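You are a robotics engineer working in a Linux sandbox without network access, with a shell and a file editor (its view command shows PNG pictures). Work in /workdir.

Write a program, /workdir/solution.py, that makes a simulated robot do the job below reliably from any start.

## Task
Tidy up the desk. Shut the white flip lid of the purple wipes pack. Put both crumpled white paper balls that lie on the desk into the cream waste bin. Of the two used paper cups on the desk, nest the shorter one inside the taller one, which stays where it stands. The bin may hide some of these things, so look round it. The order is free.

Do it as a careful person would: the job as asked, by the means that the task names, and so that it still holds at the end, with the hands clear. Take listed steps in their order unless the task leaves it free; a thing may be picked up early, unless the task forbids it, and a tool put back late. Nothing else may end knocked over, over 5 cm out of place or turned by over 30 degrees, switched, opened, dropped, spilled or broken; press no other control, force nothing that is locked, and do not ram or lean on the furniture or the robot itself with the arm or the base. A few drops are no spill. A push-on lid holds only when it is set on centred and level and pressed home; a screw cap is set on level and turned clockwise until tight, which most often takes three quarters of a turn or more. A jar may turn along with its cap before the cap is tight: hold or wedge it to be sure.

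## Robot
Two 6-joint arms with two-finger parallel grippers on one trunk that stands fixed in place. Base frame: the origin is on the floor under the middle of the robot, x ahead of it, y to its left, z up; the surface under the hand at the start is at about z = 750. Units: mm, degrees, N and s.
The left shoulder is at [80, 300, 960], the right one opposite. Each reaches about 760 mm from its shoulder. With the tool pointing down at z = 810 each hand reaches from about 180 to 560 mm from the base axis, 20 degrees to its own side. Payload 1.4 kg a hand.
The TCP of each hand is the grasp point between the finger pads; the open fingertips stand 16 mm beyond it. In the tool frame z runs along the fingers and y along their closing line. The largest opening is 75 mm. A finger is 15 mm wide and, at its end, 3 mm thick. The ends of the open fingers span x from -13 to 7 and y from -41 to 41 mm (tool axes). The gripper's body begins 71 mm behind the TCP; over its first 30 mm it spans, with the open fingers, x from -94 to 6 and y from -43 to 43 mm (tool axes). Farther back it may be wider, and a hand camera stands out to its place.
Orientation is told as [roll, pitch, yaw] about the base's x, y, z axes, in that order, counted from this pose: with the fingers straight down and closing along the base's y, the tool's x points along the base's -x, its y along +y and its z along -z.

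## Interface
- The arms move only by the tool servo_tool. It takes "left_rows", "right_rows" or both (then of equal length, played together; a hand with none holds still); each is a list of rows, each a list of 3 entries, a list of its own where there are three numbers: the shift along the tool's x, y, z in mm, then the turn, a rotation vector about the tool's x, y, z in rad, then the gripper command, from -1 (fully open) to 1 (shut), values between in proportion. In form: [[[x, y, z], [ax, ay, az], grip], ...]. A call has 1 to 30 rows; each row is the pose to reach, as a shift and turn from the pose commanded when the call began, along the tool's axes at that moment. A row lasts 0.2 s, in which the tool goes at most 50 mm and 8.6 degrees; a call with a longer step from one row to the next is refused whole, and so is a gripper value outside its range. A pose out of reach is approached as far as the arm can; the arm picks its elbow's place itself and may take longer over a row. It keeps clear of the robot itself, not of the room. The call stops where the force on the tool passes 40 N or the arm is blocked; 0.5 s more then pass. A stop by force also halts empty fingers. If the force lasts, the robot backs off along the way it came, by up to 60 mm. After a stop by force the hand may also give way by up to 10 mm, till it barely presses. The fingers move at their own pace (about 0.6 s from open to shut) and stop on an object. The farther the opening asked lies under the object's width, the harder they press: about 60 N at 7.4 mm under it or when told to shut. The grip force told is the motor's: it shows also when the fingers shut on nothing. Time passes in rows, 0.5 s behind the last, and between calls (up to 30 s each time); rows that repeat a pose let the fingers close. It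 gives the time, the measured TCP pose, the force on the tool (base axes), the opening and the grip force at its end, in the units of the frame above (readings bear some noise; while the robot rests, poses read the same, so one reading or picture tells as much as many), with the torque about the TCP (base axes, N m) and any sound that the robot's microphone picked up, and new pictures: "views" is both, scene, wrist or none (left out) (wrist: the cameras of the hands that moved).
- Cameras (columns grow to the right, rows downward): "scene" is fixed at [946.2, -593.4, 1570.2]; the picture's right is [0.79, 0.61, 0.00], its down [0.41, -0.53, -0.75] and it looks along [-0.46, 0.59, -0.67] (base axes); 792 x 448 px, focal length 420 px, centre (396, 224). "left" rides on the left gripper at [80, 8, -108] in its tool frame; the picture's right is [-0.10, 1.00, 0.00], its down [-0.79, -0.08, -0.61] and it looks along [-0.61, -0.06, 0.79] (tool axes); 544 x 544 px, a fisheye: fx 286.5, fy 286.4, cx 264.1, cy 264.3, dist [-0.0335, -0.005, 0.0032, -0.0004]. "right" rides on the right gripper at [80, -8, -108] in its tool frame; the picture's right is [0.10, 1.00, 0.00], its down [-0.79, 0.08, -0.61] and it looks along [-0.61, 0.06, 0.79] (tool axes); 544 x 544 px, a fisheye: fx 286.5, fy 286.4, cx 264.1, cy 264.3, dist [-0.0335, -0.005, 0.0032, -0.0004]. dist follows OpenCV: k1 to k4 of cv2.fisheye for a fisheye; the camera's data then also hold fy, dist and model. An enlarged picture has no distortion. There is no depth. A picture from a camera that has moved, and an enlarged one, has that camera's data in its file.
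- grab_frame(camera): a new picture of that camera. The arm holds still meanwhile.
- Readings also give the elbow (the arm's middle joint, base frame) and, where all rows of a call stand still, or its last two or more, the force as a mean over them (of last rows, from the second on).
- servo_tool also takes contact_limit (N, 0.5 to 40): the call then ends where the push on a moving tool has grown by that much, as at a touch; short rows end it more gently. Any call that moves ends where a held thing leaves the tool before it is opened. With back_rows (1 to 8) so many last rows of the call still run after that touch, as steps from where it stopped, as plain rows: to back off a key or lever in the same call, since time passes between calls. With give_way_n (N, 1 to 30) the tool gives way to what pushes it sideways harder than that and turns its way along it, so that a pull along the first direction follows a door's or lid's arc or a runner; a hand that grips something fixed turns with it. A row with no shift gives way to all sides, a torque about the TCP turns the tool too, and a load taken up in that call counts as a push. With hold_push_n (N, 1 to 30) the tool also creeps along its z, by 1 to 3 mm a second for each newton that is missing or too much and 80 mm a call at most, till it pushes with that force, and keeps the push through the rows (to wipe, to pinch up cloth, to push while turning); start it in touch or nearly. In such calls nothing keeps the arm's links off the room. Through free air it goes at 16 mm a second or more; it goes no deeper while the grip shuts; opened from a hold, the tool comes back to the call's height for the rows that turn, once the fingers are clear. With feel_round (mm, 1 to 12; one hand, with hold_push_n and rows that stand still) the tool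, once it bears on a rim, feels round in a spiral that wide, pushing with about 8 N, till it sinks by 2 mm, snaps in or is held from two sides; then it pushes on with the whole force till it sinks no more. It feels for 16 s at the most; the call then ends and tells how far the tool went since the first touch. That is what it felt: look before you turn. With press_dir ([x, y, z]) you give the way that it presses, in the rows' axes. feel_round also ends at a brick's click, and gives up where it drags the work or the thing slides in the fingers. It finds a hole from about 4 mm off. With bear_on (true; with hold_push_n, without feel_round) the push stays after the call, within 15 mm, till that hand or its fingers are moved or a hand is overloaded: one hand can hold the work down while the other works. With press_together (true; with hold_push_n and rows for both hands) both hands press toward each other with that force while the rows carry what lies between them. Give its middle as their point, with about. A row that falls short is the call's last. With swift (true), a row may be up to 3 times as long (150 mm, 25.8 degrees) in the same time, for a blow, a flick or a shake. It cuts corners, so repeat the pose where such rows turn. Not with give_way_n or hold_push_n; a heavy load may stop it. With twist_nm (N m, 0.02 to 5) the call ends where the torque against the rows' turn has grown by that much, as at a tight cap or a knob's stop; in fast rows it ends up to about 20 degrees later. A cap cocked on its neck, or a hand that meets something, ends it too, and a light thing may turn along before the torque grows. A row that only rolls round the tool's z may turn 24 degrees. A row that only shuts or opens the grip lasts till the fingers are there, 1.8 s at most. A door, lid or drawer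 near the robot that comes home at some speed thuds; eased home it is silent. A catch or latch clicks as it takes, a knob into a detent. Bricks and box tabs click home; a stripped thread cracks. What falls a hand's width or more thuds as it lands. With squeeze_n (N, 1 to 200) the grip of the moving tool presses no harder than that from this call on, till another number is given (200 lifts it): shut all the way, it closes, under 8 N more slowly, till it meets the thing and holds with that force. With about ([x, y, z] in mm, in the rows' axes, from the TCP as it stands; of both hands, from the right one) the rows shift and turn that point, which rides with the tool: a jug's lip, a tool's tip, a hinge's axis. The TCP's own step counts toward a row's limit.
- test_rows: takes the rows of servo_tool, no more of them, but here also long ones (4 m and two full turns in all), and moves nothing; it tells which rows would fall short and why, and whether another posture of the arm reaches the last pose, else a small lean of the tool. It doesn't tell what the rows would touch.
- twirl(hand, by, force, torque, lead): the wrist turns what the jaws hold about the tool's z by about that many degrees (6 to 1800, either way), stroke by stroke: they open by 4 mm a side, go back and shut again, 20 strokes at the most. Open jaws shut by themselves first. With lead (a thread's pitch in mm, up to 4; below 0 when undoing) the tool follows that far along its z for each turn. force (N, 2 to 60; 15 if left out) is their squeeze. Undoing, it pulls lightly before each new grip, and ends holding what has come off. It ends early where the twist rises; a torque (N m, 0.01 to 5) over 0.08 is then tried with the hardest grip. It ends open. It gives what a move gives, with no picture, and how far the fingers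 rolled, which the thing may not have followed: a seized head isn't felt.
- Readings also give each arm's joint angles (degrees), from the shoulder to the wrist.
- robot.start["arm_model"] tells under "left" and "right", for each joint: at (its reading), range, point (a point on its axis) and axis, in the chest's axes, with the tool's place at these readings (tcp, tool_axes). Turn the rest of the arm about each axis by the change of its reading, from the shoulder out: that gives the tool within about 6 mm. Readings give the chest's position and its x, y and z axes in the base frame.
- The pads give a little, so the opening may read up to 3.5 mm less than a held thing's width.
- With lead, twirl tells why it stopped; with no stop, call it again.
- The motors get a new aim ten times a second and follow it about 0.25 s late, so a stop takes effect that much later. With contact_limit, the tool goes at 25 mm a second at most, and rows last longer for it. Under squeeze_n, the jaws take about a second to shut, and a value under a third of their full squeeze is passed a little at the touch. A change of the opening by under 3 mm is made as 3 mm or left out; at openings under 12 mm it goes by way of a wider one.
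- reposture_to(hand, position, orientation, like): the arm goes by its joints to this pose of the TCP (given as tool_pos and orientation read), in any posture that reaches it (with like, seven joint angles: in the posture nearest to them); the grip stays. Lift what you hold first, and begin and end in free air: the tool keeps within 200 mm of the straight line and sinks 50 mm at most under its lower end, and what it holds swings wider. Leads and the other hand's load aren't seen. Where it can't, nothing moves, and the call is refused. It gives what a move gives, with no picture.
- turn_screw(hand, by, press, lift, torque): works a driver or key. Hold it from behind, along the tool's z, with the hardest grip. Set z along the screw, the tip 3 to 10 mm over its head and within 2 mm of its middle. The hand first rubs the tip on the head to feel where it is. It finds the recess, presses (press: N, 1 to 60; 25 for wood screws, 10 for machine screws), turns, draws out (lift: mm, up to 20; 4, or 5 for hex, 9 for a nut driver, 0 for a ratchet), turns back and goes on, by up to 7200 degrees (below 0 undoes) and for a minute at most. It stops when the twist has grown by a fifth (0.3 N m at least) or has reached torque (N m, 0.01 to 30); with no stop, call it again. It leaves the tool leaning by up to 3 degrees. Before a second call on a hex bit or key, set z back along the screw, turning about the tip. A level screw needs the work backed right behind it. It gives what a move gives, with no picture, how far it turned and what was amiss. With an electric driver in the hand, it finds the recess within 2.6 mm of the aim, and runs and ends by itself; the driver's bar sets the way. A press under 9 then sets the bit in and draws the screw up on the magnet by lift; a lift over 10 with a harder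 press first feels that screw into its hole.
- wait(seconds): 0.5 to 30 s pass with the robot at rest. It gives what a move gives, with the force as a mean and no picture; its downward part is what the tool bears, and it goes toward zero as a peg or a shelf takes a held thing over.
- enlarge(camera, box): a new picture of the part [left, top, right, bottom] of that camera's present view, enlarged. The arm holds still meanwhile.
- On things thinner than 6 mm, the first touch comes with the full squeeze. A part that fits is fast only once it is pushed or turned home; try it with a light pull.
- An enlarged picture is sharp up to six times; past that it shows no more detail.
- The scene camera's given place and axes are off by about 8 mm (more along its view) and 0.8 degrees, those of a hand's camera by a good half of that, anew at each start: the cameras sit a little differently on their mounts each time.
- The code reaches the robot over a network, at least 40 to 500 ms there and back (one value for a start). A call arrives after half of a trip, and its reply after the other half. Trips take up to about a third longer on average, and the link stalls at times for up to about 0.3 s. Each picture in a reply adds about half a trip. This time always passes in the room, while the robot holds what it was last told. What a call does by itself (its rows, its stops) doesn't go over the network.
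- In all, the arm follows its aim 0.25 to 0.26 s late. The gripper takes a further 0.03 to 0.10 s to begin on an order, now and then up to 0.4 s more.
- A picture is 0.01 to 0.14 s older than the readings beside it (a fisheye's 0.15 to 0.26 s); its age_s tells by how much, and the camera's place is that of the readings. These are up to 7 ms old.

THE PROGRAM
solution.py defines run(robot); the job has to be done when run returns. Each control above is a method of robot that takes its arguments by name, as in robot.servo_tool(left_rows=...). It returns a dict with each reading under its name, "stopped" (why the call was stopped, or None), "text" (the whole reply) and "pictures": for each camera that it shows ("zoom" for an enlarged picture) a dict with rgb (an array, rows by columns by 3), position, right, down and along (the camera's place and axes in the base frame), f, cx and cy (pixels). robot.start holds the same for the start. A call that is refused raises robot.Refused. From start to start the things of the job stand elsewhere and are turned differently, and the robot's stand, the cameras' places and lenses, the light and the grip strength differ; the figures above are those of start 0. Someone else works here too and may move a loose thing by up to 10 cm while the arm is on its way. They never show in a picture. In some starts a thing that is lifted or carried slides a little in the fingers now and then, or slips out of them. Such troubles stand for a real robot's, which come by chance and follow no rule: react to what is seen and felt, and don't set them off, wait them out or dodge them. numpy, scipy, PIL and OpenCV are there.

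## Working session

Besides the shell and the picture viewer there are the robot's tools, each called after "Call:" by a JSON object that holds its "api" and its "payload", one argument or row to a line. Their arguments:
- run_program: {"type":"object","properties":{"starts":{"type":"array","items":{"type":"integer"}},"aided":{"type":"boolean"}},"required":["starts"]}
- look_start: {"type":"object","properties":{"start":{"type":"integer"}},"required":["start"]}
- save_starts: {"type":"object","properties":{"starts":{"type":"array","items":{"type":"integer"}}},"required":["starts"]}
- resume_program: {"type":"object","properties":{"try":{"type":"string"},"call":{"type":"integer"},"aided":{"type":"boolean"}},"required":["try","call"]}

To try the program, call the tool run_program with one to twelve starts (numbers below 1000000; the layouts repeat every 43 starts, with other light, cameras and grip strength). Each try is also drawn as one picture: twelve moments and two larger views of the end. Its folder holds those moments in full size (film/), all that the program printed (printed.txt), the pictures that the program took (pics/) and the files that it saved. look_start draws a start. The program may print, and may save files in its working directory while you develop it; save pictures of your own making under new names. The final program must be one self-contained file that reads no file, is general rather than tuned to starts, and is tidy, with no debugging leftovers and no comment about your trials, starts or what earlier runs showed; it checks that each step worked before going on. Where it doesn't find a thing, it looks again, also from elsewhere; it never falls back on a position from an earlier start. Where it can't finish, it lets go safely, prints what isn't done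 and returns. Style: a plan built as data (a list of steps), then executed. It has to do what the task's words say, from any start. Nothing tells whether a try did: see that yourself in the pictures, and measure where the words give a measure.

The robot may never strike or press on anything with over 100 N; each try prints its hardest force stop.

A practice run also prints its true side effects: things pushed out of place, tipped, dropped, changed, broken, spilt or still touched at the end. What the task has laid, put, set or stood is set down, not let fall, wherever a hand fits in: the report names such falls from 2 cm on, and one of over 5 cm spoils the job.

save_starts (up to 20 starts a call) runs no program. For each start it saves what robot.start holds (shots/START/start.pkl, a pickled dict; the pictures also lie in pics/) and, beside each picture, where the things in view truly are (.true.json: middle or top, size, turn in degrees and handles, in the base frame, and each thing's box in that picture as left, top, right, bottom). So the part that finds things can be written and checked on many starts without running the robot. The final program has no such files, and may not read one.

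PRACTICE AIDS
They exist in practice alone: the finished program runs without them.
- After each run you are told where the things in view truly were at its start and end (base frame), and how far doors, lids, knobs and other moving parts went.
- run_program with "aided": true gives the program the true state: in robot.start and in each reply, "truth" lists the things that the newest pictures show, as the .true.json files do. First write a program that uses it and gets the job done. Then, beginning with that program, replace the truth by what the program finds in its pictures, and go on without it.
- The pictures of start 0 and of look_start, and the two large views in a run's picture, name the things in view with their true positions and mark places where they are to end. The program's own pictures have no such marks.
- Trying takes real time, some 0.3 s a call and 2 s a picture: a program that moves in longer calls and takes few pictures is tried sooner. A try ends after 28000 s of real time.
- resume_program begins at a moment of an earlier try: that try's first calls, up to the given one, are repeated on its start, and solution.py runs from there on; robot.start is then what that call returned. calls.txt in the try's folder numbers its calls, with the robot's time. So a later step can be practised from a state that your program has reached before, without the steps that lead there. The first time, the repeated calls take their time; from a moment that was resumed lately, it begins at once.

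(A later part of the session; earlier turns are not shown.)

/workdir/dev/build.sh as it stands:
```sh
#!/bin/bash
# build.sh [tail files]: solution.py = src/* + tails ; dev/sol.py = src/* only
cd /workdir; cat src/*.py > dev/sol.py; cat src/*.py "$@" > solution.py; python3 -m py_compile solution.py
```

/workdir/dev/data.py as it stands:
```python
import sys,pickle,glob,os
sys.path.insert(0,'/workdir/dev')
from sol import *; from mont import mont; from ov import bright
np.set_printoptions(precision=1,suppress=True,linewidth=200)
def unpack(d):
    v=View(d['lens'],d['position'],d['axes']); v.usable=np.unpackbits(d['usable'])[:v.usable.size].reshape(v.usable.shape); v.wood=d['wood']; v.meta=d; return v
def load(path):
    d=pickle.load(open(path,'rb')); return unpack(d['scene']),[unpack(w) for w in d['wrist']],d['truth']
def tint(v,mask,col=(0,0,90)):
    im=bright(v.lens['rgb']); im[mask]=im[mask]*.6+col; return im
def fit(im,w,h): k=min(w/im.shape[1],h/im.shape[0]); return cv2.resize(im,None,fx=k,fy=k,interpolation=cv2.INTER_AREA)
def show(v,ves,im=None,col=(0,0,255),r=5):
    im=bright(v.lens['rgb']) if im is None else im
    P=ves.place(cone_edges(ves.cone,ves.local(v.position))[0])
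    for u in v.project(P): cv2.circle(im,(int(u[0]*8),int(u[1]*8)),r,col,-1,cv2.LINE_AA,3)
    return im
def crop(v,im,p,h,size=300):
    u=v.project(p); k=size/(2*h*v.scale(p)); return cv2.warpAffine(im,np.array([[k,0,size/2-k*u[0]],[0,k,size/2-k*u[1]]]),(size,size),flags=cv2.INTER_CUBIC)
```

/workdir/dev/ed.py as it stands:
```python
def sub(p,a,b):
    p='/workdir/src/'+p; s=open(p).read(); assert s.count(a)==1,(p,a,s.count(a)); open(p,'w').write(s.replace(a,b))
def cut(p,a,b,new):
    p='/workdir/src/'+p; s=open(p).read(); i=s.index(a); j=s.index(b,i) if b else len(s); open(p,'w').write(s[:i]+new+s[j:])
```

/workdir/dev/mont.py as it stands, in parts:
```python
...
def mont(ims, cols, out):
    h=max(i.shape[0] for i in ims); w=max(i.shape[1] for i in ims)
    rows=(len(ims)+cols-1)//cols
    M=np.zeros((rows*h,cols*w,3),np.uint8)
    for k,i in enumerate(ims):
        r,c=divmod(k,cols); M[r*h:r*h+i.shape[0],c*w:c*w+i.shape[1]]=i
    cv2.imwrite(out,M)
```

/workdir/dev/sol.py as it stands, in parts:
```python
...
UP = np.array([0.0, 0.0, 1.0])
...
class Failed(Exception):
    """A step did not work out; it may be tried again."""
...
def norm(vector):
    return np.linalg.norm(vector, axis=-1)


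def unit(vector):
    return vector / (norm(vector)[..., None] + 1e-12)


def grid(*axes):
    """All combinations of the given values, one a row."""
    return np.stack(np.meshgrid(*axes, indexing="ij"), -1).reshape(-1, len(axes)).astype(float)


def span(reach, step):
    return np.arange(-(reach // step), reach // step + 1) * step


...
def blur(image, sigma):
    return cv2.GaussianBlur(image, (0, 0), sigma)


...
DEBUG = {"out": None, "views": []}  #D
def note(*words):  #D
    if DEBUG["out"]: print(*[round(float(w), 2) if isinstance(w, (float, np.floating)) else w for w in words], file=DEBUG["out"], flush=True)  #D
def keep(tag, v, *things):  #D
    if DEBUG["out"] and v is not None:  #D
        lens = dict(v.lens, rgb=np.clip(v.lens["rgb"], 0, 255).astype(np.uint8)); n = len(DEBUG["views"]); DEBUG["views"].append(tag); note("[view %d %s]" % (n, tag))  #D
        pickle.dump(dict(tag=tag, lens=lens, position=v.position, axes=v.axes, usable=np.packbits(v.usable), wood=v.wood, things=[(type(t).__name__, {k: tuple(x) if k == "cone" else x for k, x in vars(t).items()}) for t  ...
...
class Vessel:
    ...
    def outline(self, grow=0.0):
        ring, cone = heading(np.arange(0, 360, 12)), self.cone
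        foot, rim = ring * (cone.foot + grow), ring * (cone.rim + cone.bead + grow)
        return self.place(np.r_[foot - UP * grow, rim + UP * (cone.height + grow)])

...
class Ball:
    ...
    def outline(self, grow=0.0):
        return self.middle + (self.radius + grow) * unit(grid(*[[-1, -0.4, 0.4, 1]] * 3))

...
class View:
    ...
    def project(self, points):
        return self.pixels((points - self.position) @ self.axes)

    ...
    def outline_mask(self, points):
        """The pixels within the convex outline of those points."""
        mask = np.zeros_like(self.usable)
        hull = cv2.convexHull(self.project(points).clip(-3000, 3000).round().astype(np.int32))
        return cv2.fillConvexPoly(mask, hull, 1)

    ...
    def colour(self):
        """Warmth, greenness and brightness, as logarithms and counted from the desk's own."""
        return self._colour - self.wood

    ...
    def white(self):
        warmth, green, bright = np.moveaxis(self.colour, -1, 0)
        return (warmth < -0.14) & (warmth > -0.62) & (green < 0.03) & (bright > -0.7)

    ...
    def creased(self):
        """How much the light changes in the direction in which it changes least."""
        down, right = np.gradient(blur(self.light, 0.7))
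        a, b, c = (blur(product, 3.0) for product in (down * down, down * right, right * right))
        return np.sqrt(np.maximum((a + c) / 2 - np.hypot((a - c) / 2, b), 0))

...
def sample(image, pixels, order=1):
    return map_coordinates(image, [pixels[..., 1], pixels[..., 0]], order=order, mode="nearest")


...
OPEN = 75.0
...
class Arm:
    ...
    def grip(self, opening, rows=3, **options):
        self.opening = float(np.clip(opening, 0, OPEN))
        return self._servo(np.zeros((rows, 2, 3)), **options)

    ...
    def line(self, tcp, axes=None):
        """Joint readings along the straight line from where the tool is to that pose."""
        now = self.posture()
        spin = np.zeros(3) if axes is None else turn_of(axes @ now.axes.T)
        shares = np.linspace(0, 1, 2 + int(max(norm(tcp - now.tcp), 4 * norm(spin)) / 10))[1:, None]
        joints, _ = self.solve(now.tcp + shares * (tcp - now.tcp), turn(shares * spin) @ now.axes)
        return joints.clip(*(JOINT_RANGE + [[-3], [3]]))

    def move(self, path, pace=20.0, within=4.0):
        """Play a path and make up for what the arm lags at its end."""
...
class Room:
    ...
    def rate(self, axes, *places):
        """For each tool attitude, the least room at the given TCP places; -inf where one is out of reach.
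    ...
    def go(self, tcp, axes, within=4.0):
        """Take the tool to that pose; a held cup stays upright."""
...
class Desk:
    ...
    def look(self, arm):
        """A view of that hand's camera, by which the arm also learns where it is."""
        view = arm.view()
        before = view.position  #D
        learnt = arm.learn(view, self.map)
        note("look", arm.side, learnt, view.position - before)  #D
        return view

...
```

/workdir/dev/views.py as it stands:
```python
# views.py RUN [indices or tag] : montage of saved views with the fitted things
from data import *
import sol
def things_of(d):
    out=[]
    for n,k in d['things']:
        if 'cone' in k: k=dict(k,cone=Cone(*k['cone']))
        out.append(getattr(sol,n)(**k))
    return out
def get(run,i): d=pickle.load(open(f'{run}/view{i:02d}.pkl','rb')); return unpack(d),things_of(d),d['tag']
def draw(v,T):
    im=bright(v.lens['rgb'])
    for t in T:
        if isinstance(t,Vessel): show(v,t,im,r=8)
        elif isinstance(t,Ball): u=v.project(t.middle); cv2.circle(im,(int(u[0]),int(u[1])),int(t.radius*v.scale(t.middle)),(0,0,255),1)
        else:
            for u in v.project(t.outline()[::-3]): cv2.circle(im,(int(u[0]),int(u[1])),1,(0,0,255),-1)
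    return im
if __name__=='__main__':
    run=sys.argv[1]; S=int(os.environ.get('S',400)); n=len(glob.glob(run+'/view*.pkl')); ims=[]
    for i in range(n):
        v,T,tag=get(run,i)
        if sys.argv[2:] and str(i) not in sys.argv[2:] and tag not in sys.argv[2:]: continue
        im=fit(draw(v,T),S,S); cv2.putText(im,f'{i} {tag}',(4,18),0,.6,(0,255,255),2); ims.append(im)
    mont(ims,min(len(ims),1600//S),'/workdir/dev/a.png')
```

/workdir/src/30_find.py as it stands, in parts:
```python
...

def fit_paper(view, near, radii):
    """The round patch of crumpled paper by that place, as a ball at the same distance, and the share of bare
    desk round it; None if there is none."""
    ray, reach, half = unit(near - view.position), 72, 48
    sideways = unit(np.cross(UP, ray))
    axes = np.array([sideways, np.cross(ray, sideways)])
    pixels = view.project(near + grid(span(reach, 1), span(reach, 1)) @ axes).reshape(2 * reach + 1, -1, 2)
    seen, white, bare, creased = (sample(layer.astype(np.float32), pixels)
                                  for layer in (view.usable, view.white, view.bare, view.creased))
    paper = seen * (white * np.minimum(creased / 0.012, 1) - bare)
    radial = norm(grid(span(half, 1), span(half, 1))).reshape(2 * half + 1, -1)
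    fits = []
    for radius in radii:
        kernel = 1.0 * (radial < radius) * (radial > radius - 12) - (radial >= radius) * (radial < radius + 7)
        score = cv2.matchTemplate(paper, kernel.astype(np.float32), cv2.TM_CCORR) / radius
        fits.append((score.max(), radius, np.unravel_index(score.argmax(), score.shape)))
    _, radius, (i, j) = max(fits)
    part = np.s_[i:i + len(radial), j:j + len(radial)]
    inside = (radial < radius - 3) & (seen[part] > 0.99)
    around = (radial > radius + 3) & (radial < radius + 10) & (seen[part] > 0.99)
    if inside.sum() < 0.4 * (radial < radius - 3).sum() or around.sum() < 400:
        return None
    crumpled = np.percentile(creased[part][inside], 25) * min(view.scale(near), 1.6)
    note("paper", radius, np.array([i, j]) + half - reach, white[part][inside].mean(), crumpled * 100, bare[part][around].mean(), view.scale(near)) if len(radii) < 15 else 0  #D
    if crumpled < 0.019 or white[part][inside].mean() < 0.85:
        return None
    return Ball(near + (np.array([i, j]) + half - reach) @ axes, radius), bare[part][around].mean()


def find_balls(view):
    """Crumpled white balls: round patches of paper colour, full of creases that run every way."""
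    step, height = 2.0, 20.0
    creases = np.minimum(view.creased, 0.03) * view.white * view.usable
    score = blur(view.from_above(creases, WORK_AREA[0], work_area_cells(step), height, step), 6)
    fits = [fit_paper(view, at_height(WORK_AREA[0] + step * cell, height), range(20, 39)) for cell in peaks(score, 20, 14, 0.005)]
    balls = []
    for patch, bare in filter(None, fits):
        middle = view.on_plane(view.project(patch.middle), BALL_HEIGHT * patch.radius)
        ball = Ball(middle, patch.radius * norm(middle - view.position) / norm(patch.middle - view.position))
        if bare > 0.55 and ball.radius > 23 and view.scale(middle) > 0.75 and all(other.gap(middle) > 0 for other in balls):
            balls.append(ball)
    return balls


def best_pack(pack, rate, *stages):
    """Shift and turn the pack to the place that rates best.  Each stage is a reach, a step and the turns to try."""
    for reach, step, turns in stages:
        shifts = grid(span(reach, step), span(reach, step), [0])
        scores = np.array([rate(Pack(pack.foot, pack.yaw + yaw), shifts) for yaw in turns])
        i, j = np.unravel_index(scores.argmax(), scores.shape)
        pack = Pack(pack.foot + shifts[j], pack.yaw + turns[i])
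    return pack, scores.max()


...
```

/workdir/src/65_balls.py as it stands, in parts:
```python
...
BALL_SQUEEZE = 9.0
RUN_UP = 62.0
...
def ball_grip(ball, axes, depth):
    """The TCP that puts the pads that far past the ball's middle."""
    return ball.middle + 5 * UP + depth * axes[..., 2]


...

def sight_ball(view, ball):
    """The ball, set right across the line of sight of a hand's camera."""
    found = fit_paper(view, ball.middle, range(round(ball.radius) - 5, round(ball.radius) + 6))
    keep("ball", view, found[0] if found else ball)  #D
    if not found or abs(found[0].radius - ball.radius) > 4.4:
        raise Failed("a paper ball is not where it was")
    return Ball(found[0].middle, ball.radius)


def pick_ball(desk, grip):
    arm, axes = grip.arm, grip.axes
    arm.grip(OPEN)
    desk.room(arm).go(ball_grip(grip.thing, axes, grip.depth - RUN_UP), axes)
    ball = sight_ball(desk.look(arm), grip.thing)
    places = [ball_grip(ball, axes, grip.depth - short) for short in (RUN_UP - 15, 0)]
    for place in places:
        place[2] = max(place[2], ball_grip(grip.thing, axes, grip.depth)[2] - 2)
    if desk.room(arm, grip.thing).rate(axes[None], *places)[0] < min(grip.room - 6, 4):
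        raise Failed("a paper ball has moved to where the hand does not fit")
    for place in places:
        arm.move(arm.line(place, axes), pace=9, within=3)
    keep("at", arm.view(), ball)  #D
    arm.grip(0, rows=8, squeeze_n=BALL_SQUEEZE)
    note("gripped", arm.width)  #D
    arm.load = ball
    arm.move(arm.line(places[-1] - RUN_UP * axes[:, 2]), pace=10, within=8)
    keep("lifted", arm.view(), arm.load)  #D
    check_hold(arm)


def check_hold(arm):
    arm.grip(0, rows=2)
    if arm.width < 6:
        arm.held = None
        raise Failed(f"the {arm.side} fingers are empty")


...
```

```bash
cd /workdir; grep -v "ball grip\|anchor" runs/016_start0/out.txt | cut -c1-200 | head -120; cd dev; S=400 python3 views.py ../runs/016_start0 ball at lifted dropped
```

```text
== look over the desk
cups (array([ 485.7, -306.2,  750. ]), 0.99, 0.77) (array([ 675. , -149.6,  750. ]), 0.77, 0.99)
pack [670. 168. 750.] -2.0 0.5 [668.5 169.5 750. ] 3.0 0.52
[view 0 survey]
[view 1 round]
[view 2 round]
[view 3 round]
[view 4 round]
survey [] ('Vessel', array([482. , -80.9, 877.5])) ('Vessel', array([ 485.7, -306.2,  799. ])) ('Vessel', array([ 680.2, -158.5,  807.5])) ('Pack', array([668.5, 169.5, 784. ])) ('Ball', array([495.3,
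== put a paper ball into the bin 12
look left True [-0.4  0.4 -0.1]
paper 31 [-3 -1] 0.99 4.84 0.99 1.51
[view 5 ball]
[view 6 at]
gripped 26.6
[view 7 lifted]
drop -40.0 40.0 50.0 10.0 28.61
again 255.0 [481.8 -80.8 750. ] [-0.1  0.2  0. ] 0.95
[view 8 again]
[view 9 dropped]
== look over the desk
cups (array([ 485.7, -306.1,  750. ]), 0.99, 0.78) (array([ 675. , -149.6,  750. ]), 0.77, 0.99)
pack [670. 168. 750.] -2.0 0.5 [668.5 169.  750. ] 3.0 0.53
[view 10 survey]
survey [] ('Vessel', array([481.9, -80.9, 877.5])) ('Vessel', array([ 485.7, -306.1,  799. ])) ('Vessel', array([ 680.2, -158.4,  807.5])) ('Pack', array([668.5, 169. , 784. ])) ('Ball', array([ 727. 
== put the other paper ball into the bin 12
look right True [ 0.3 -0.2  0.4]
paper 33 [ 2 -2] 0.82 5.32 0.88 1.52
[view 11 ball]
trouble a paper ball is not where it was
FAILED put the other paper ball into the bin a paper ball is not where it was
== look over the desk
cups (array([ 485.7, -306.1,  750. ]), 0.99, 0.78) (array([ 675. , -149.5,  750. ]), 0.76, 0.99)
pack [670. 168. 750.] -2.0 0.5 [668.5 169.  750. ] 3.0 0.53
[view 12 survey]
survey [] ('Vessel', array([482.4, -81. , 877.5])) ('Vessel', array([ 485.7, -306.1,  799. ])) ('Vessel', array([ 680.2, -158.4,  807.5])) ('Pack', array([668.5, 169. , 784. ])) ('Ball', array([ 727. 
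== shut the lid of the wipes pack 12
lid left -5.0 40.0 23.2
look left True [ 0.1 -1.1 -0.3]
[view 13 lid]
lid seen [ 1.  -2.5  0. ] -1.0 0.47
[view 14 lid]
press 14 [ 8.5 -0.3  7.8] [-0.6, -0.5, 6.0] None False
press 24 [ 8.8 -2.6  2.1] [0.4, 0.3, -0.2] stopped in row 4 (left hand): the force on the tool passed its limit at 40 N (the readings are from after the stop); the commanded pose is now the measured o
[view 15 lid]
== look over the desk
cups (array([ 485.7, -306.1,  750. ]), 0.99, 0.78) (array([ 675. , -149.6,  750. ]), 0.77, 0.99)
[view 16 survey]
survey [] ('Vessel', array([482. , -80.8, 877.5])) ('Vessel', array([ 485.7, -306.1,  799. ])) ('Vessel', array([ 680.2, -158.4,  807.5])) ('Pack', array([669.5, 166.5, 784. ])) ('Ball', array([ 727. 
== nest the short cup in the tall one 12
nest plan right 40 35.0 66.0 0 31.56 22.23
nest plan right 34 35.0 66.0 0 36.95 22.23
nest plan right 28 30.0 64.0 0 29.74 21.49
nest plan right 22 30.0 64.0 0 30.21 21.49
look right True [ 1.3  1.5 -1.1]
[view 17 cup]
cup 98.0 [ 483.4 -308.6  750.4] [-2.4 -2.4  0.4] [-0.1 -0.1  0. ] 1.0
[view 18 cup]
cup 98.0 [ 483.2 -306.1  750.2] [ 0.   2.3 -0.2] [0.1 0.1 0. ] 0.98
[view 19 cup]
cup 98.0 [ 483. -306.  750.] [-0.3  0.2 -0.2] [ 0. -0.  0.] 0.98
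[view 20 cup]
cup 98.0 [ 483.7 -305.9  750.9] [ 0.4 -0.1  0.9] [ 0.3 -0.3  0. ] 1.0
off [-1.3  0.4  1.4]
[view 21 held]
held 0.87 [ 1.6 -0.5 -0.3] [-0.3 -0.9 -0. ] 0.95 59.5
placing 67.5 0.0 24.34 56.7
[view 22 held]
held 0.84 [-0.6  0.  -0.6] [-0.4  3.7  0. ] 0.93 59.5
[view 23 cup]
cup 115.0 [ 681.4 -156.7  755.7] [1.2 1.  5.7] [0.8 0.1 0. ] 0.87
[view 24 cup]
cup 115.0 [ 680.9 -155.8  755.6] [-0.4  0.5 -0.1] [1.2 0.2 0. ] 0.95
  over [ 0.8 -0.6  8.9]
[view 25 cup]
cup 115.0 [ 680.5 -156.   755.1] [-0.6 -0.1 -0.5] [1.1 0.  0. ] 0.84
  over [ 0.3 -0.4  0.4]
[view 26 cup]
cup 115.0 [ 680.  -156.8  755. ] [-0.4 -0.5 -0.1] [0.7 0.1 0. ] 0.81
  over [0.2 0.2 1.9]
[view 27 cup]
cup 115.0 [ 679.7 -156.1  753.5] [-0.2  1.  -1.5] [0.5 0.1 0. ] 0.89
  over [2.5 1.4 4.7]
[view 28 stack]
stack [ 680.4 -158.4  750. ] [0.34, 0.59, 0.82, 0.96, 0.94, 0.79, 0.82, 0.71]
[view 29 survey]
survey [] ('Vessel', array([482.3, -81. , 877.5])) ('Vessel', array([ 680.4, -158.4,  820. ])) ('Pack', array([669.5, 166.5, 784. ])) ('Ball', array([ 727. , -302.7,  771.8]))
== put the other paper ball into the bin 12
look right True [-0.3 -0.5 -0.3]
paper 33 [ 2 -1] 0.8 5.21 0.92 1.51
[view 30 ball]
trouble a paper ball is not where it was
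FAILED put the other paper ball into the bin a paper ball is not where it was
== look over the desk
[view 31 survey]
survey [] ('Vessel', array([482.2, -80.9, 877.5])) ('Vessel', array([ 680.4, -158.4,  820. ])) ('Pack', array([669.5, 166.5, 784. ])) ('Ball', array([ 727. , -302.7,  771.8]))
== put the other paper ball into the bin 8
look right True [-0.  -0.1 -0.1]
paper 33 [ 2 -2] 0.83 5.04 0.93 1.53
[view 32 ball]
trouble a paper ball is not where it was
FAILED put the other paper ball into the bin a paper ball is not where it was
== look over the desk
[view 33 survey]
survey [] ('Vessel', array([482.4, -81.1, 877.5])) ('Vessel', array([ 680.4, -158.4,  820. ])) ('Pack', array([669.5, 166.5, 784. ])) ('Ball', array([ 727. , -302.7,  771.8]))
== put the other paper ball into the bin 4
look right True [ 0.1 -0.1  0. ]
paper 33 [ 2 -2] 0.85 5.13 0.93 1.53
[view 34 ball]
trouble a paper ball is not where it was
FAILED put the other paper ball into the bin a paper ball is not where it was
== look over the desk
[view 35 survey]
survey [] ('Vessel', array([482.4, -81.1, 877.5])) ('Vessel', array([ 680.4, -158.4,  820. ])) ('Pack', array([669.5, 166.5, 784. ])) ('Ball', array([ 727. , -302.7,  771.8]))
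== put the other paper ball into the bin 3
look right True [ 0.1 -0.1  0. ]
paper 33 [ 2 -2] 0.86 5.12 0.94 1.53
[view 36 ball]
[view 37 at]
gripped 40.0
```

View /workdir/dev/a.png

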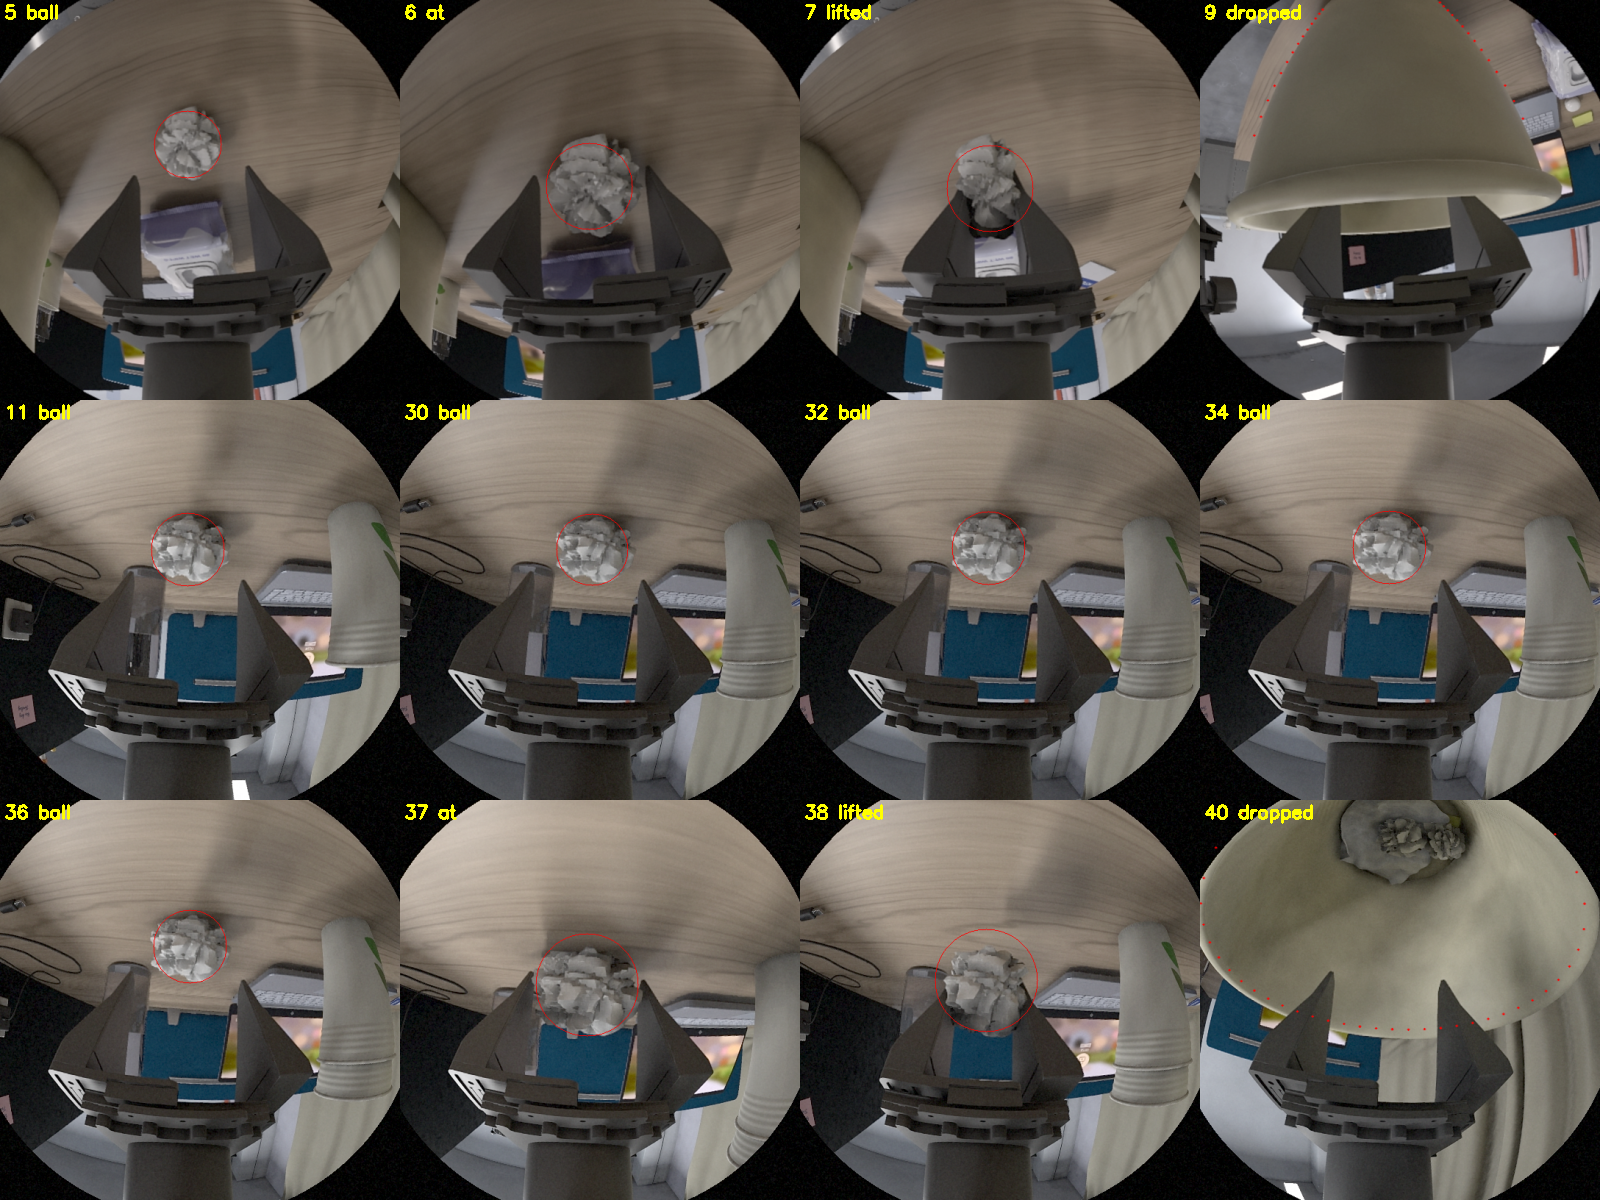

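```bash
cd /workdir; grep -n "press\|^lid" runs/016_start*/out.txt | cut -c1-420; grep -n "paper [0-9]" runs/016_start[24]/out.txt; grep -n -B3 -A3 -i "stop" runs/016_start0/calls.txt | cut -c1-300 | head -20; cd dev; cat > t15.py <<'E'
from views import *
ims=[]
for run,i in (('0',11),('0',5),('4',11),('2',11)):
    v,T,tag=get('../runs/016_start'+run,i); b=T[0]
    m=v.outline_mask(b.outline(-6))>0; c=v.colour[m]; print(tag,v.wood,np.percentile(c,[2,10,50,90,98],axis=0).T.round(2).tolist())
    ims.append(crop(v,tint(v,v.white),b.middle,70,400))
mont(ims,4,'a.png')
E
python3 t15.py
```

```text
runs/016_start0/out.txt:52:lid left -5.0 40.0 23.2
runs/016_start0/out.txt:55:lid seen [ 1.  -2.5  0. ] -1.0 0.47
runs/016_start0/out.txt:57:press 14 [ 8.5 -0.3  7.8] [-0.6, -0.5, 6.0] None False
runs/016_start0/out.txt:58:press 24 [ 8.8 -2.6  2.1] [0.4, 0.3, -0.2] stopped in row 4 (left hand): the force on the tool passed its limit at 40 N (the readings are from after the stop); the commanded pose is now the measured one True
runs/016_start2/out.txt:52:lid left -5.0 35.0 22.69
runs/016_start2/out.txt:55:lid seen [-3.5  2.5  0. ] -1.0 0.45
runs/016_start2/out.txt:57:press 14 [ 4.  -1.  -0.7] [1.1, 0.1, 5.7] None True
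runs/016_start4/out.txt:52:lid left -10.0 37.5 23.41
runs/016_start4/out.txt:55:lid seen [-2.  -0.5  0. ] -1.0 0.44
runs/016_start4/out.txt:57:press 14 [ 6.5 -1.8  1.2] [3.8, -1.8, 5.3] None True
runs/016_start2/out.txt:23:paper 30 [-1 -2] 0.99 5.29 0.97 1.49
runs/016_start2/out.txt:42:paper 28 [-6 -2] 0.91 5.43 0.61 1.47
runs/016_start2/out.txt:106:paper 28 [-7 -1] 0.9 5.35 0.6 1.47
runs/016_start2/out.txt:118:paper 29 [-5 -3] 0.93 5.69 0.6 1.53
runs/016_start4/out.txt:23:paper 31 [-1 -2] 0.98 3.97 0.97 1.48
runs/016_start4/out.txt:42:paper 32 [-2 -4] 0.79 5.21 0.65 1.53
runs/016_start4/out.txt:106:paper 33 [ 0 -3] 0.84 5.07 0.67 1.52
runs/016_start4/out.txt:128:paper 28 [-11  -1] 0.95 5.43 0.58 1.53
runs/016_start4/out.txt:150:paper 28 [-10  -1] 0.95 5.55 0.6 1.53
runs/016_start4/out.txt:172:paper 28 [-9 -2] 0.96 5.38 0.6 1.52
ball [0.3 0.  4.7] [[-0.29, -0.28, -0.23, -0.15, -0.05], [-0.02, -0.01, -0.01, 0.0, 0.02], [-1.01, -0.63, -0.19, 0.3, 0.42]]
ball [0.4 0.  4.2] [[-0.34, -0.34, -0.31, -0.27, -0.23], [-0.02, -0.02, -0.02, -0.01, 0.0], [-0.33, -0.1, 0.27, 0.55, 0.65]]
ball [0.2 0.  4.6] [[-0.3, -0.3, -0.24, -0.14, -0.02], [-0.02, -0.02, -0.01, -0.0, 0.01], [-1.21, -0.8, -0.27, 0.27, 0.41]]
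ball [0.3 0.  4.5] [[-0.3, -0.29, -0.24, -0.17, -0.13], [-0.02, -0.02, -0.01, 0.0, 0.01], [-0.77, -0.61, -0.23, 0.26, 0.45]]
```

View /workdir/dev/a.png

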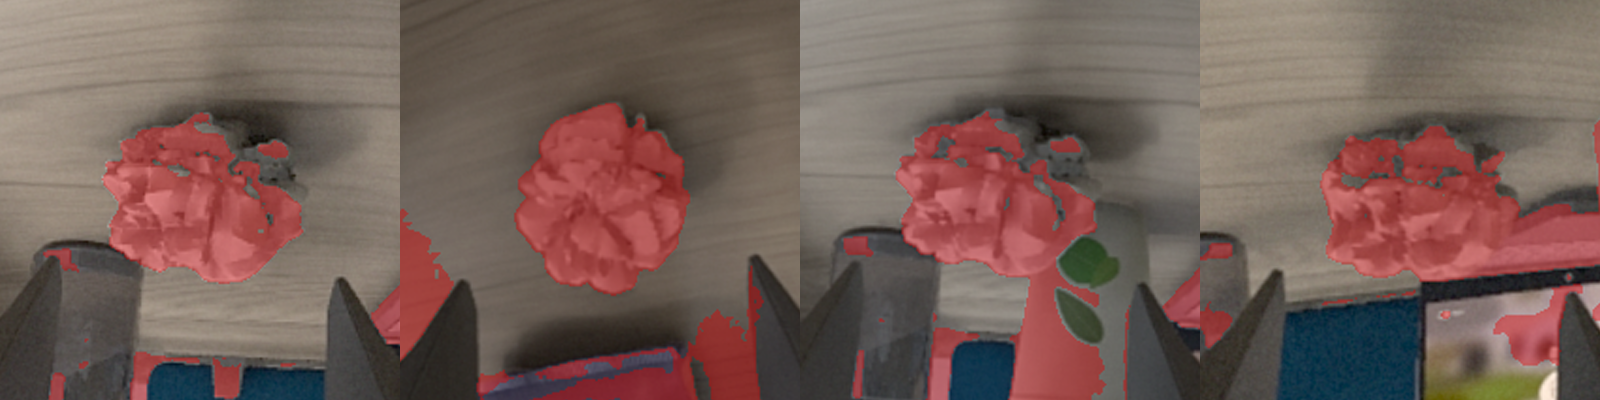

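```bash
cd /workdir/dev; cat > t15.py <<'E'
from views import *
ims=[];i2=[];i3=[]
for run,i in (('0',11),('0',5),('4',11),('2',11)):
    v,T,tag=get('../runs/016_start'+run,i); b=T[0]
    g=lambda a:np.dstack([np.clip(a,0,255).astype(np.uint8)]*3)
    ims.append(crop(v,g(v.creased*4000),b.middle,70,400)); i2.append(crop(v,tint(v,v.bare),b.middle,70,400))
mont(ims+i2,4,'a.png')
E
python3 t15.py
```

```text
(no output)
```

View /workdir/dev/a.png

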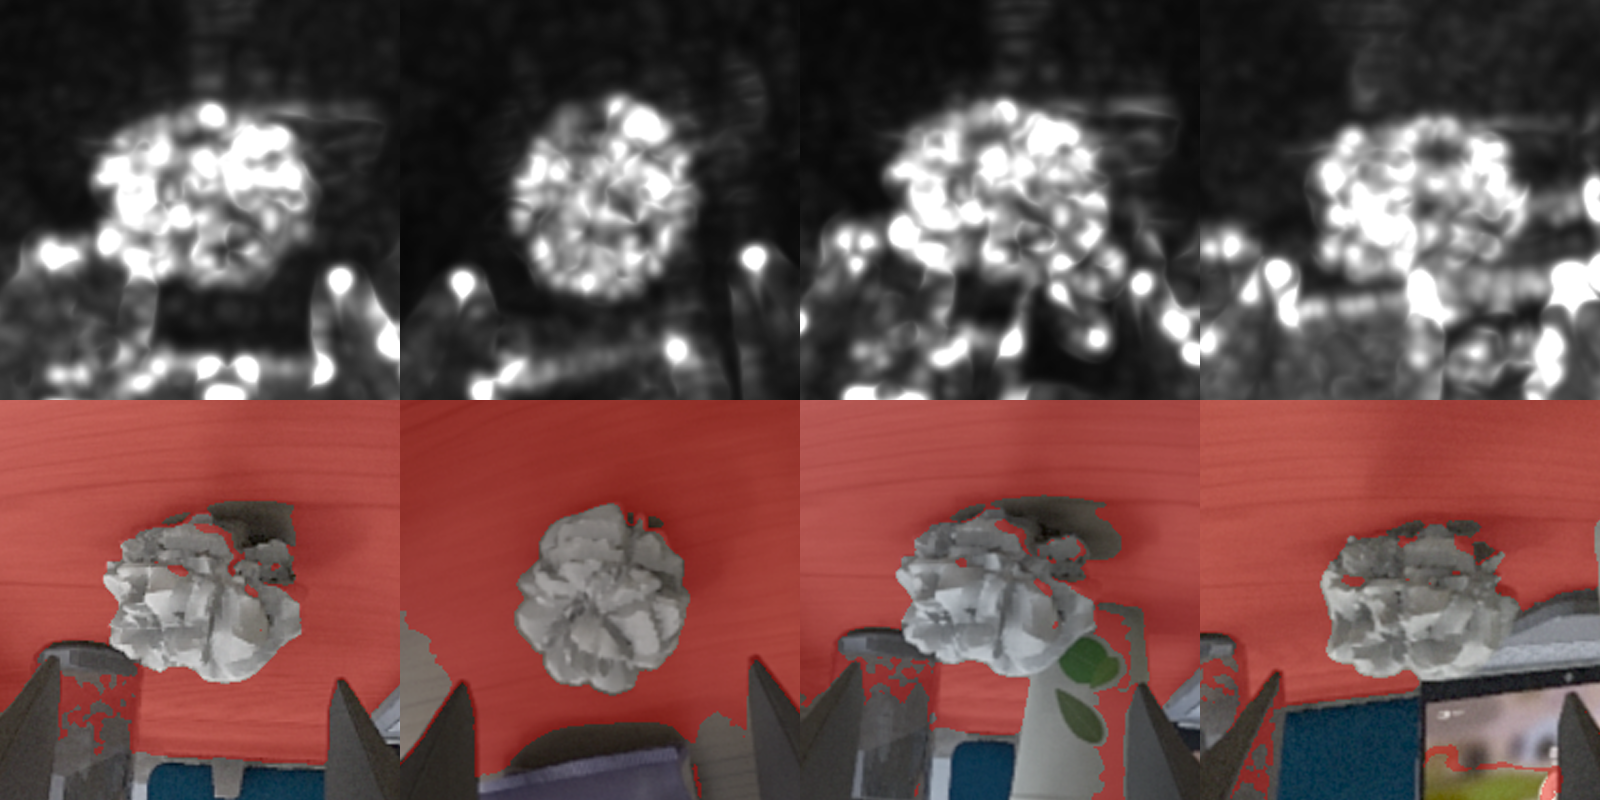

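```bash
cd /workdir/dev; python3 - <<'E'
from ed import *
p='30_find.py'
cut(p,'def fit_paper','    paper = seen','''def facing(view, place, reach, layers):
    """Two axes across the line of sight at that place, and those layers of the view on a square there."""
    ray = unit(place - view.position)
    sideways = unit(np.cross(UP, ray))
    axes = np.array([sideways, np.cross(ray, sideways)])
    pixels = view.project(place + grid(span(reach, 1), span(reach, 1)) @ axes).reshape(2 * reach + 1, -1, 2)
    return axes, [sample(layer.astype(np.float32), pixels) for layer in layers]


def fit_paper(view, near):
    """The round patch of crumpled paper by that place, as a ball at the same distance, and the share of bare
    desk round it; None if there is none."""
    reach, half = 72, 48
    axes, (seen, white, bare, creased) = facing(view, near, reach, (view.usable, view.white, view.bare, view.creased))
''')
sub(p,"    for radius in radii:","    for radius in range(20, 39):")
cut(p,'    note("paper"','    if crumpled','')
sub(p,", height), range(20, 39)) for cell",", height)) for cell")
sub(p,'def best_pack','''def sight_ball(view, ball):
    """A known ball as a hand's camera shows it from near by; None where it is no longer there."""
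    reach, half, ray = 80, 46, unit(ball.middle - view.position)
    axes, (seen, white, creased) = facing(view, ball.middle, reach, (view.usable, view.white, view.creased))
    oval = (ball.radius + 2) * np.array([1, np.hypot(ray[2], 0.8 * norm(ray[:2]))])
    radial = norm(grid(span(half, 1), span(half, 1)) / oval).reshape(2 * half + 1, -1)
    kernel = 1.0 * (radial < 1) - (radial >= 1) * (radial < 1.22)
    score = cv2.matchTemplate(seen * (np.minimum(creased / 0.025, 1) - 0.55), kernel.astype(np.float32), cv2.TM_CCORR)
    i, j = np.unravel_index(score.argmax(), score.shape)
    inside = np.pad(radial < 0.85, [(i, len(score) - 1 - i), (j, len(score) - 1 - j)]) & (seen > 0.99)
    note("paper", np.array([i, j]) + half - reach, inside.sum(), white[inside].mean(), 100 * np.percentile(creased[inside], 25), ray[2])  #D
    if inside.sum() < 700 or white[inside].mean() < 0.55 or np.percentile(creased[inside], 25) < 0.015:
        return None
    aside, along = np.array([i, j]) + half - reach
    level = axes[1] * [1, 1, 0]
    return Ball(ball.middle + aside * axes[0] + 1.1 * along * level / (level @ level + 0.1), ball.radius)


def best_pack''')
p='65_balls.py'
cut(p,'def sight_ball','def check_hold','''def pick_ball(desk, grip):
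    arm, axes = grip.arm, grip.axes
    arm.grip(OPEN)
    desk.room(arm).go(ball_grip(grip.thing, axes, grip.depth - RUN_UP), axes)
    view = desk.look(arm)
    ball = sight_ball(view, grip.thing)
    keep("ball", view, ball or grip.thing)  #D
    if not ball:
        raise Failed("a paper ball is not where it was")
    places = [ball_grip(ball, axes, grip.depth - short) for short in (RUN_UP - 15, 0)]
    room = desk.room(arm, grip.thing).rate(axes[None], *places)[0]
    note("seen", ball.middle - grip.thing.middle, room)  #D
    if room < min(grip.room - 6, 4) or norm(ball.middle - grip.thing.middle) > 15:
        desk.balls[desk.balls.index(grip.thing)] = ball
        raise Failed("a paper ball has moved")
    for place in places:
        arm.move(arm.line(place, axes), pace=9, within=2.5)
    keep("at", arm.view(), ball)  #D
    arm.grip(0, rows=8, squeeze_n=BALL_SQUEEZE)
    note("gripped", arm.width)  #D
    arm.load = ball
    arm.move(arm.line(places[-1] - RUN_UP * axes[:, 2]), pace=10, within=8)
    keep("lifted", arm.view(), arm.load)  #D
    check_hold(arm)


''')
E
bash build.sh; cat > t15.py <<'E'
from views import *
sol.DEBUG['out']=sys.stdout; sol.keep=lambda *a:None
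ims=[]
for run in ('016_start0','016_start2','016_start4'):
    run='../runs/'+run; n=len(glob.glob(run+'/view*.pkl')); S=None
    for i in range(n):
        v,T,tag=get(run,i)
        if tag=='survey': S=[t for t in T if isinstance(t,Ball)]
        if tag=='ball':
            b=min(S,key=lambda t:norm(t.middle-T[0].middle)); f=sight_ball(v,b); print(run,i,f.middle-b.middle)
            if len(ims)<16: ims.append(crop(v,draw(v,[f]),b.middle,70,260))
            for sh in ([0,70,0],[-60,0,0],[60,-40,0],[0,-90,0],[30,0,0]):
                if i in (5,11): sol.DEBUG['out']=None; f=sight_ball(v,Ball(b.middle+sh,b.radius)); print('    ',sh,f and f.middle-b.middle); sol.DEBUG['out']=sys.stdout
mont(ims,6,'a.png')
E
python3 t15.py
```

```text
paper [-4  6] 1971 0.99 3.29 -0.87
../runs/016_start0 5 [ 5.5 -5.6  0. ]
     [0, 70, 0] None
     [-60, 0, 0] [-12.3   4.8   0. ]
     [60, -40, 0] [ 24.5 -10.8   0. ]
     [0, -90, 0] None
     [30, 0, 0] [ 9.2 -7.1  0. ]
paper [ 6 -7] 2315 0.75 3.63 -0.41
../runs/016_start0 11 [-10.9   7.5   0. ]
     [0, 70, 0] None
     [-60, 0, 0] [-27.5   2.4   0. ]
     [60, -40, 0] [  5.9 -13.8   0. ]
     [0, -90, 0] None
     [30, 0, 0] [ -7.8 -10.7   0. ]
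paper [ 7 -5] 2315 0.75 3.46 -0.41
../runs/016_start0 30 [-8.7  6.7  0. ]
paper [6 0] 2315 0.87 3.05 -0.41
../runs/016_start0 32 [-0.2  6.   0. ]
paper [ 6 -5] 2315 0.83 3.33 -0.41
../runs/016_start0 34 [-8.6  5.8  0. ]
paper [ 6 -5] 2315 0.84 3.34 -0.41
../runs/016_start0 36 [-8.6  5.8  0. ]
paper [-1  2] 2095 0.99 3.6 -0.87
../runs/016_start2 5 [ 1.9 -1.6  0. ]
     [0, 70, 0] None
     [-60, 0, 0] [-11.4   2.4   0. ]
     [60, -40, 0] None
     [0, -90, 0] None
     [30, 0, 0] [ 4.6 -4.4  0. ]
paper [-3 -6] 2259 0.84 3.76 -0.23
../runs/016_start2 11 [-8.  -6.6  0. ]
     [0, 70, 0] [31.8 72.6  0. ]
     [-60, 0, 0] [-24.7  -3.8   0. ]
     [60, -40, 0] [ 20.8 -11.1   0. ]
     [0, -90, 0] None
     [30, 0, 0] [ 3.8 -6.1  0. ]
paper [-3 -5] 2259 0.81 3.68 -0.23
../runs/016_start2 30 [-6.4 -6.   0. ]
paper [-2 -8] 2255 0.86 3.77 -0.21
../runs/016_start2 32 [-11.2  -6.8   0. ]
paper [-2  4] 2077 0.98 2.75 -0.83
../runs/016_start4 5 [ 3.5 -3.6  0. ]
     [0, 70, 0] None
     [-60, 0, 0] [-13.   -0.5   0. ]
     [60, -40, 0] None
     [0, -90, 0] None
     [30, 0, 0] [ 6.2 -6.   0. ]
paper [-1 -7] 2525 0.75 3.48 -0.36
../runs/016_start4 11 [-12.1   0.9   0. ]
     [0, 70, 0] None
     [-60, 0, 0] None
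     [60, -40, 0] [  6.4 -15.2   0. ]
     [0, -90, 0] None
     [30, 0, 0] [-13.3  -9.4   0. ]Traceback (most recent call last):
  File "/workdir/dev/t15.py", line 10, in <module>
    b=min(S,key=lambda t:norm(t.middle-T[0].middle)); f=sight_ball(v,b); print(run,i,f.middle-b.middle)
ValueError: min() iterable argument is empty
```

View /workdir/dev/a.png

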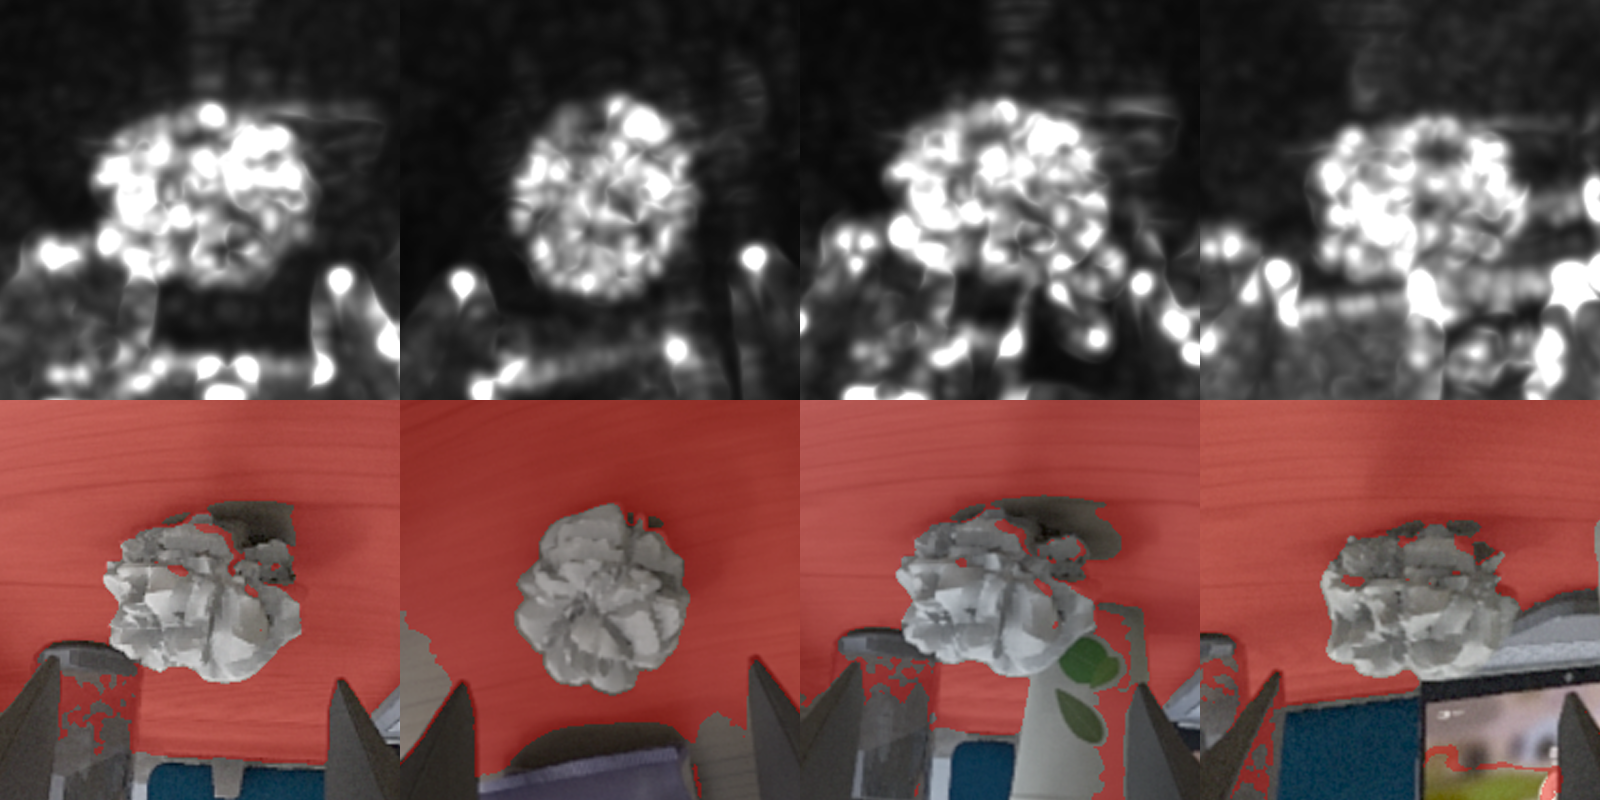

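```bash
cd /workdir/dev; python3 - <<'E'
from ed import *
p='30_find.py'
sub(p,"oval = (ball.radius + 2) * np.array([1, np.hypot(ray[2], 0.8 * norm(ray[:2]))])","oval = 5 + ball.radius * np.array([1, np.hypot(ray[2], 0.75 * norm(ray[:2]))])")
sub(p,"reach, half, ray = 80, 46,","reach, half, ray = 84, 50,")
sub(p,"np.unravel_index(score.argmax(), score.shape)\n    inside = np.pad(radial < 0.85","np.unravel_index(blur(score, 3).argmax(), score.shape)\n    inside = np.pad(radial < 0.8")
E
bash build.sh; sed -i 's/if tag==.survey.: S=\(.*\)$/if tag=="survey": S=\1 or S/' t15.py; python3 t15.py | grep -v "^    "; grep "survey \[" ../runs/016_start4/out.txt | sed 's/array//g' | cut -c1-250
```

```text
paper [-3  1] 2103 1.0 3.24 -0.87
../runs/016_start0 5 [ 0.3 -3.2  0. ]
paper [ 2 -3] 2391 0.85 3.55 -0.41
../runs/016_start0 11 [-4.7  2.7  0. ]
paper [ 3 -3] 2391 0.81 3.46 -0.41
../runs/016_start0 30 [-5.2  2.8  0. ]
paper [ 2 -3] 2391 0.87 3.27 -0.41
../runs/016_start0 32 [-5.1  1.8  0. ]
paper [ 2 -3] 2395 0.88 3.33 -0.41
../runs/016_start0 34 [-5.1  1.9  0. ]
paper [ 2 -3] 2391 0.9 3.36 -0.41
../runs/016_start0 36 [-5.1  1.9  0. ]
paper [ 0 -3] 2217 0.99 3.59 -0.87
../runs/016_start2 5 [-3.2  1.   0. ]
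paper [-1 -4] 2313 0.87 3.73 -0.23
../runs/016_start2 11 [-5.7 -3.4  0. ]
paper [-1 -2] 2313 0.86 3.62 -0.23
../runs/016_start2 30 [-2.7 -2.2  0. ]
paper [ 0 -4] 2301 0.91 3.71 -0.21
../runs/016_start2 32 [-6.  -2.5  0. ]
paper [-1 -3] 2209 0.98 2.71 -0.83
../runs/016_start4 5 [-3.6  0.4  0. ]
paper [-1 -5] 2561 0.79 3.42 -0.36
../runs/016_start4 11 [-8.7  0.3  0. ]
paper [ 1 -5] 2561 0.84 3.36 -0.35
../runs/016_start4 30 [-8.7  1.   0. ]
paper [ 0 -4] 2561 0.83 3.37 -0.35
../runs/016_start4 42 [-6.9  0.   0. ]
paper [ 0 -5] 2557 0.82 3.5 -0.34
../runs/016_start4 54 [-8.7 -0.1  0. ]
paper [ 1 -5] 2561 0.85 3.29 -0.35
../runs/016_start4 66 [-8.7  0.9  0. ]
survey [] ('Vessel', ([ 499.5, -101. ,  877.5])) ('Vessel', ([ 477.2, -402.8,  799. ])) ('Vessel', ([ 797.8, -316.2,  807.5])) ('Pack', ([661., 115., 784.])) ('Ball', ([490.4, 151. , 769.1])) ('Ball', ([ 717.1, -351.8,  773.1]))
survey [] ('Vessel', ([ 499.1, -100.9,  877.5])) ('Vessel', ([ 477.2, -402.8,  799. ])) ('Vessel', ([ 797.8, -316.2,  807.5])) ('Pack', ([661., 115., 784.])) ('Ball', ([ 717.1, -351.8,  773.1]))
survey [] ('Vessel', ([ 499.8, -101. ,  877.5])) ('Vessel', ([ 477.1, -402.8,  799. ])) ('Vessel', ([ 797.8, -316.2,  807.5])) ('Pack', ([661., 115., 784.])) ('Ball', ([ 716.7, -350.9,  773.1]))
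survey [] ('Vessel', ([ 500.4, -100.9,  877.5])) ('Vessel', ([ 477.2, -402.8,  799. ])) ('Vessel', ([ 797.8, -316.2,  807.5])) ('Pack', ([659. , 114.5, 784. ])) ('Ball', ([ 717.1, -351.8,  773.1]))
survey [] ('Vessel', ([ 499.9, -101. ,  877.5])) ('Vessel', ([ 798.1, -316.2,  822. ])) ('Pack', ([659. , 114.5, 784. ])) ('Ball', ([ 717.1, -351.8,  773.1]))
survey [] ('Vessel', ([ 500. , -101. ,  877.5])) ('Vessel', ([ 798.1, -316.2,  822. ])) ('Pack', ([659. , 114.5, 784. ])) ('Ball', ([ 718. , -350.8,  771.8]))
survey [] ('Vessel', ([ 499.2, -101. ,  877.5])) ('Vessel', ([ 798.1, -316.2,  822. ])) ('Pack', ([659. , 114.5, 784. ])) ('Ball', ([ 716.4, -351.2,  771.8]))
survey [] ('Vessel', ([ 499.5, -101. ,  877.5])) ('Vessel', ([ 798.1, -316.2,  822. ])) ('Pack', ([659. , 114.5, 784. ])) ('Ball', ([ 717.7, -351.8,  771.8]))
survey [] ('Vessel', ([ 500.1, -101. ,  877.5])) ('Vessel', ([ 798.1, -316.2,  822. ])) ('Pack', ([659. , 114.5, 784. ])) ('Ball', ([ 716.7, -352.2,  771.8]))
```

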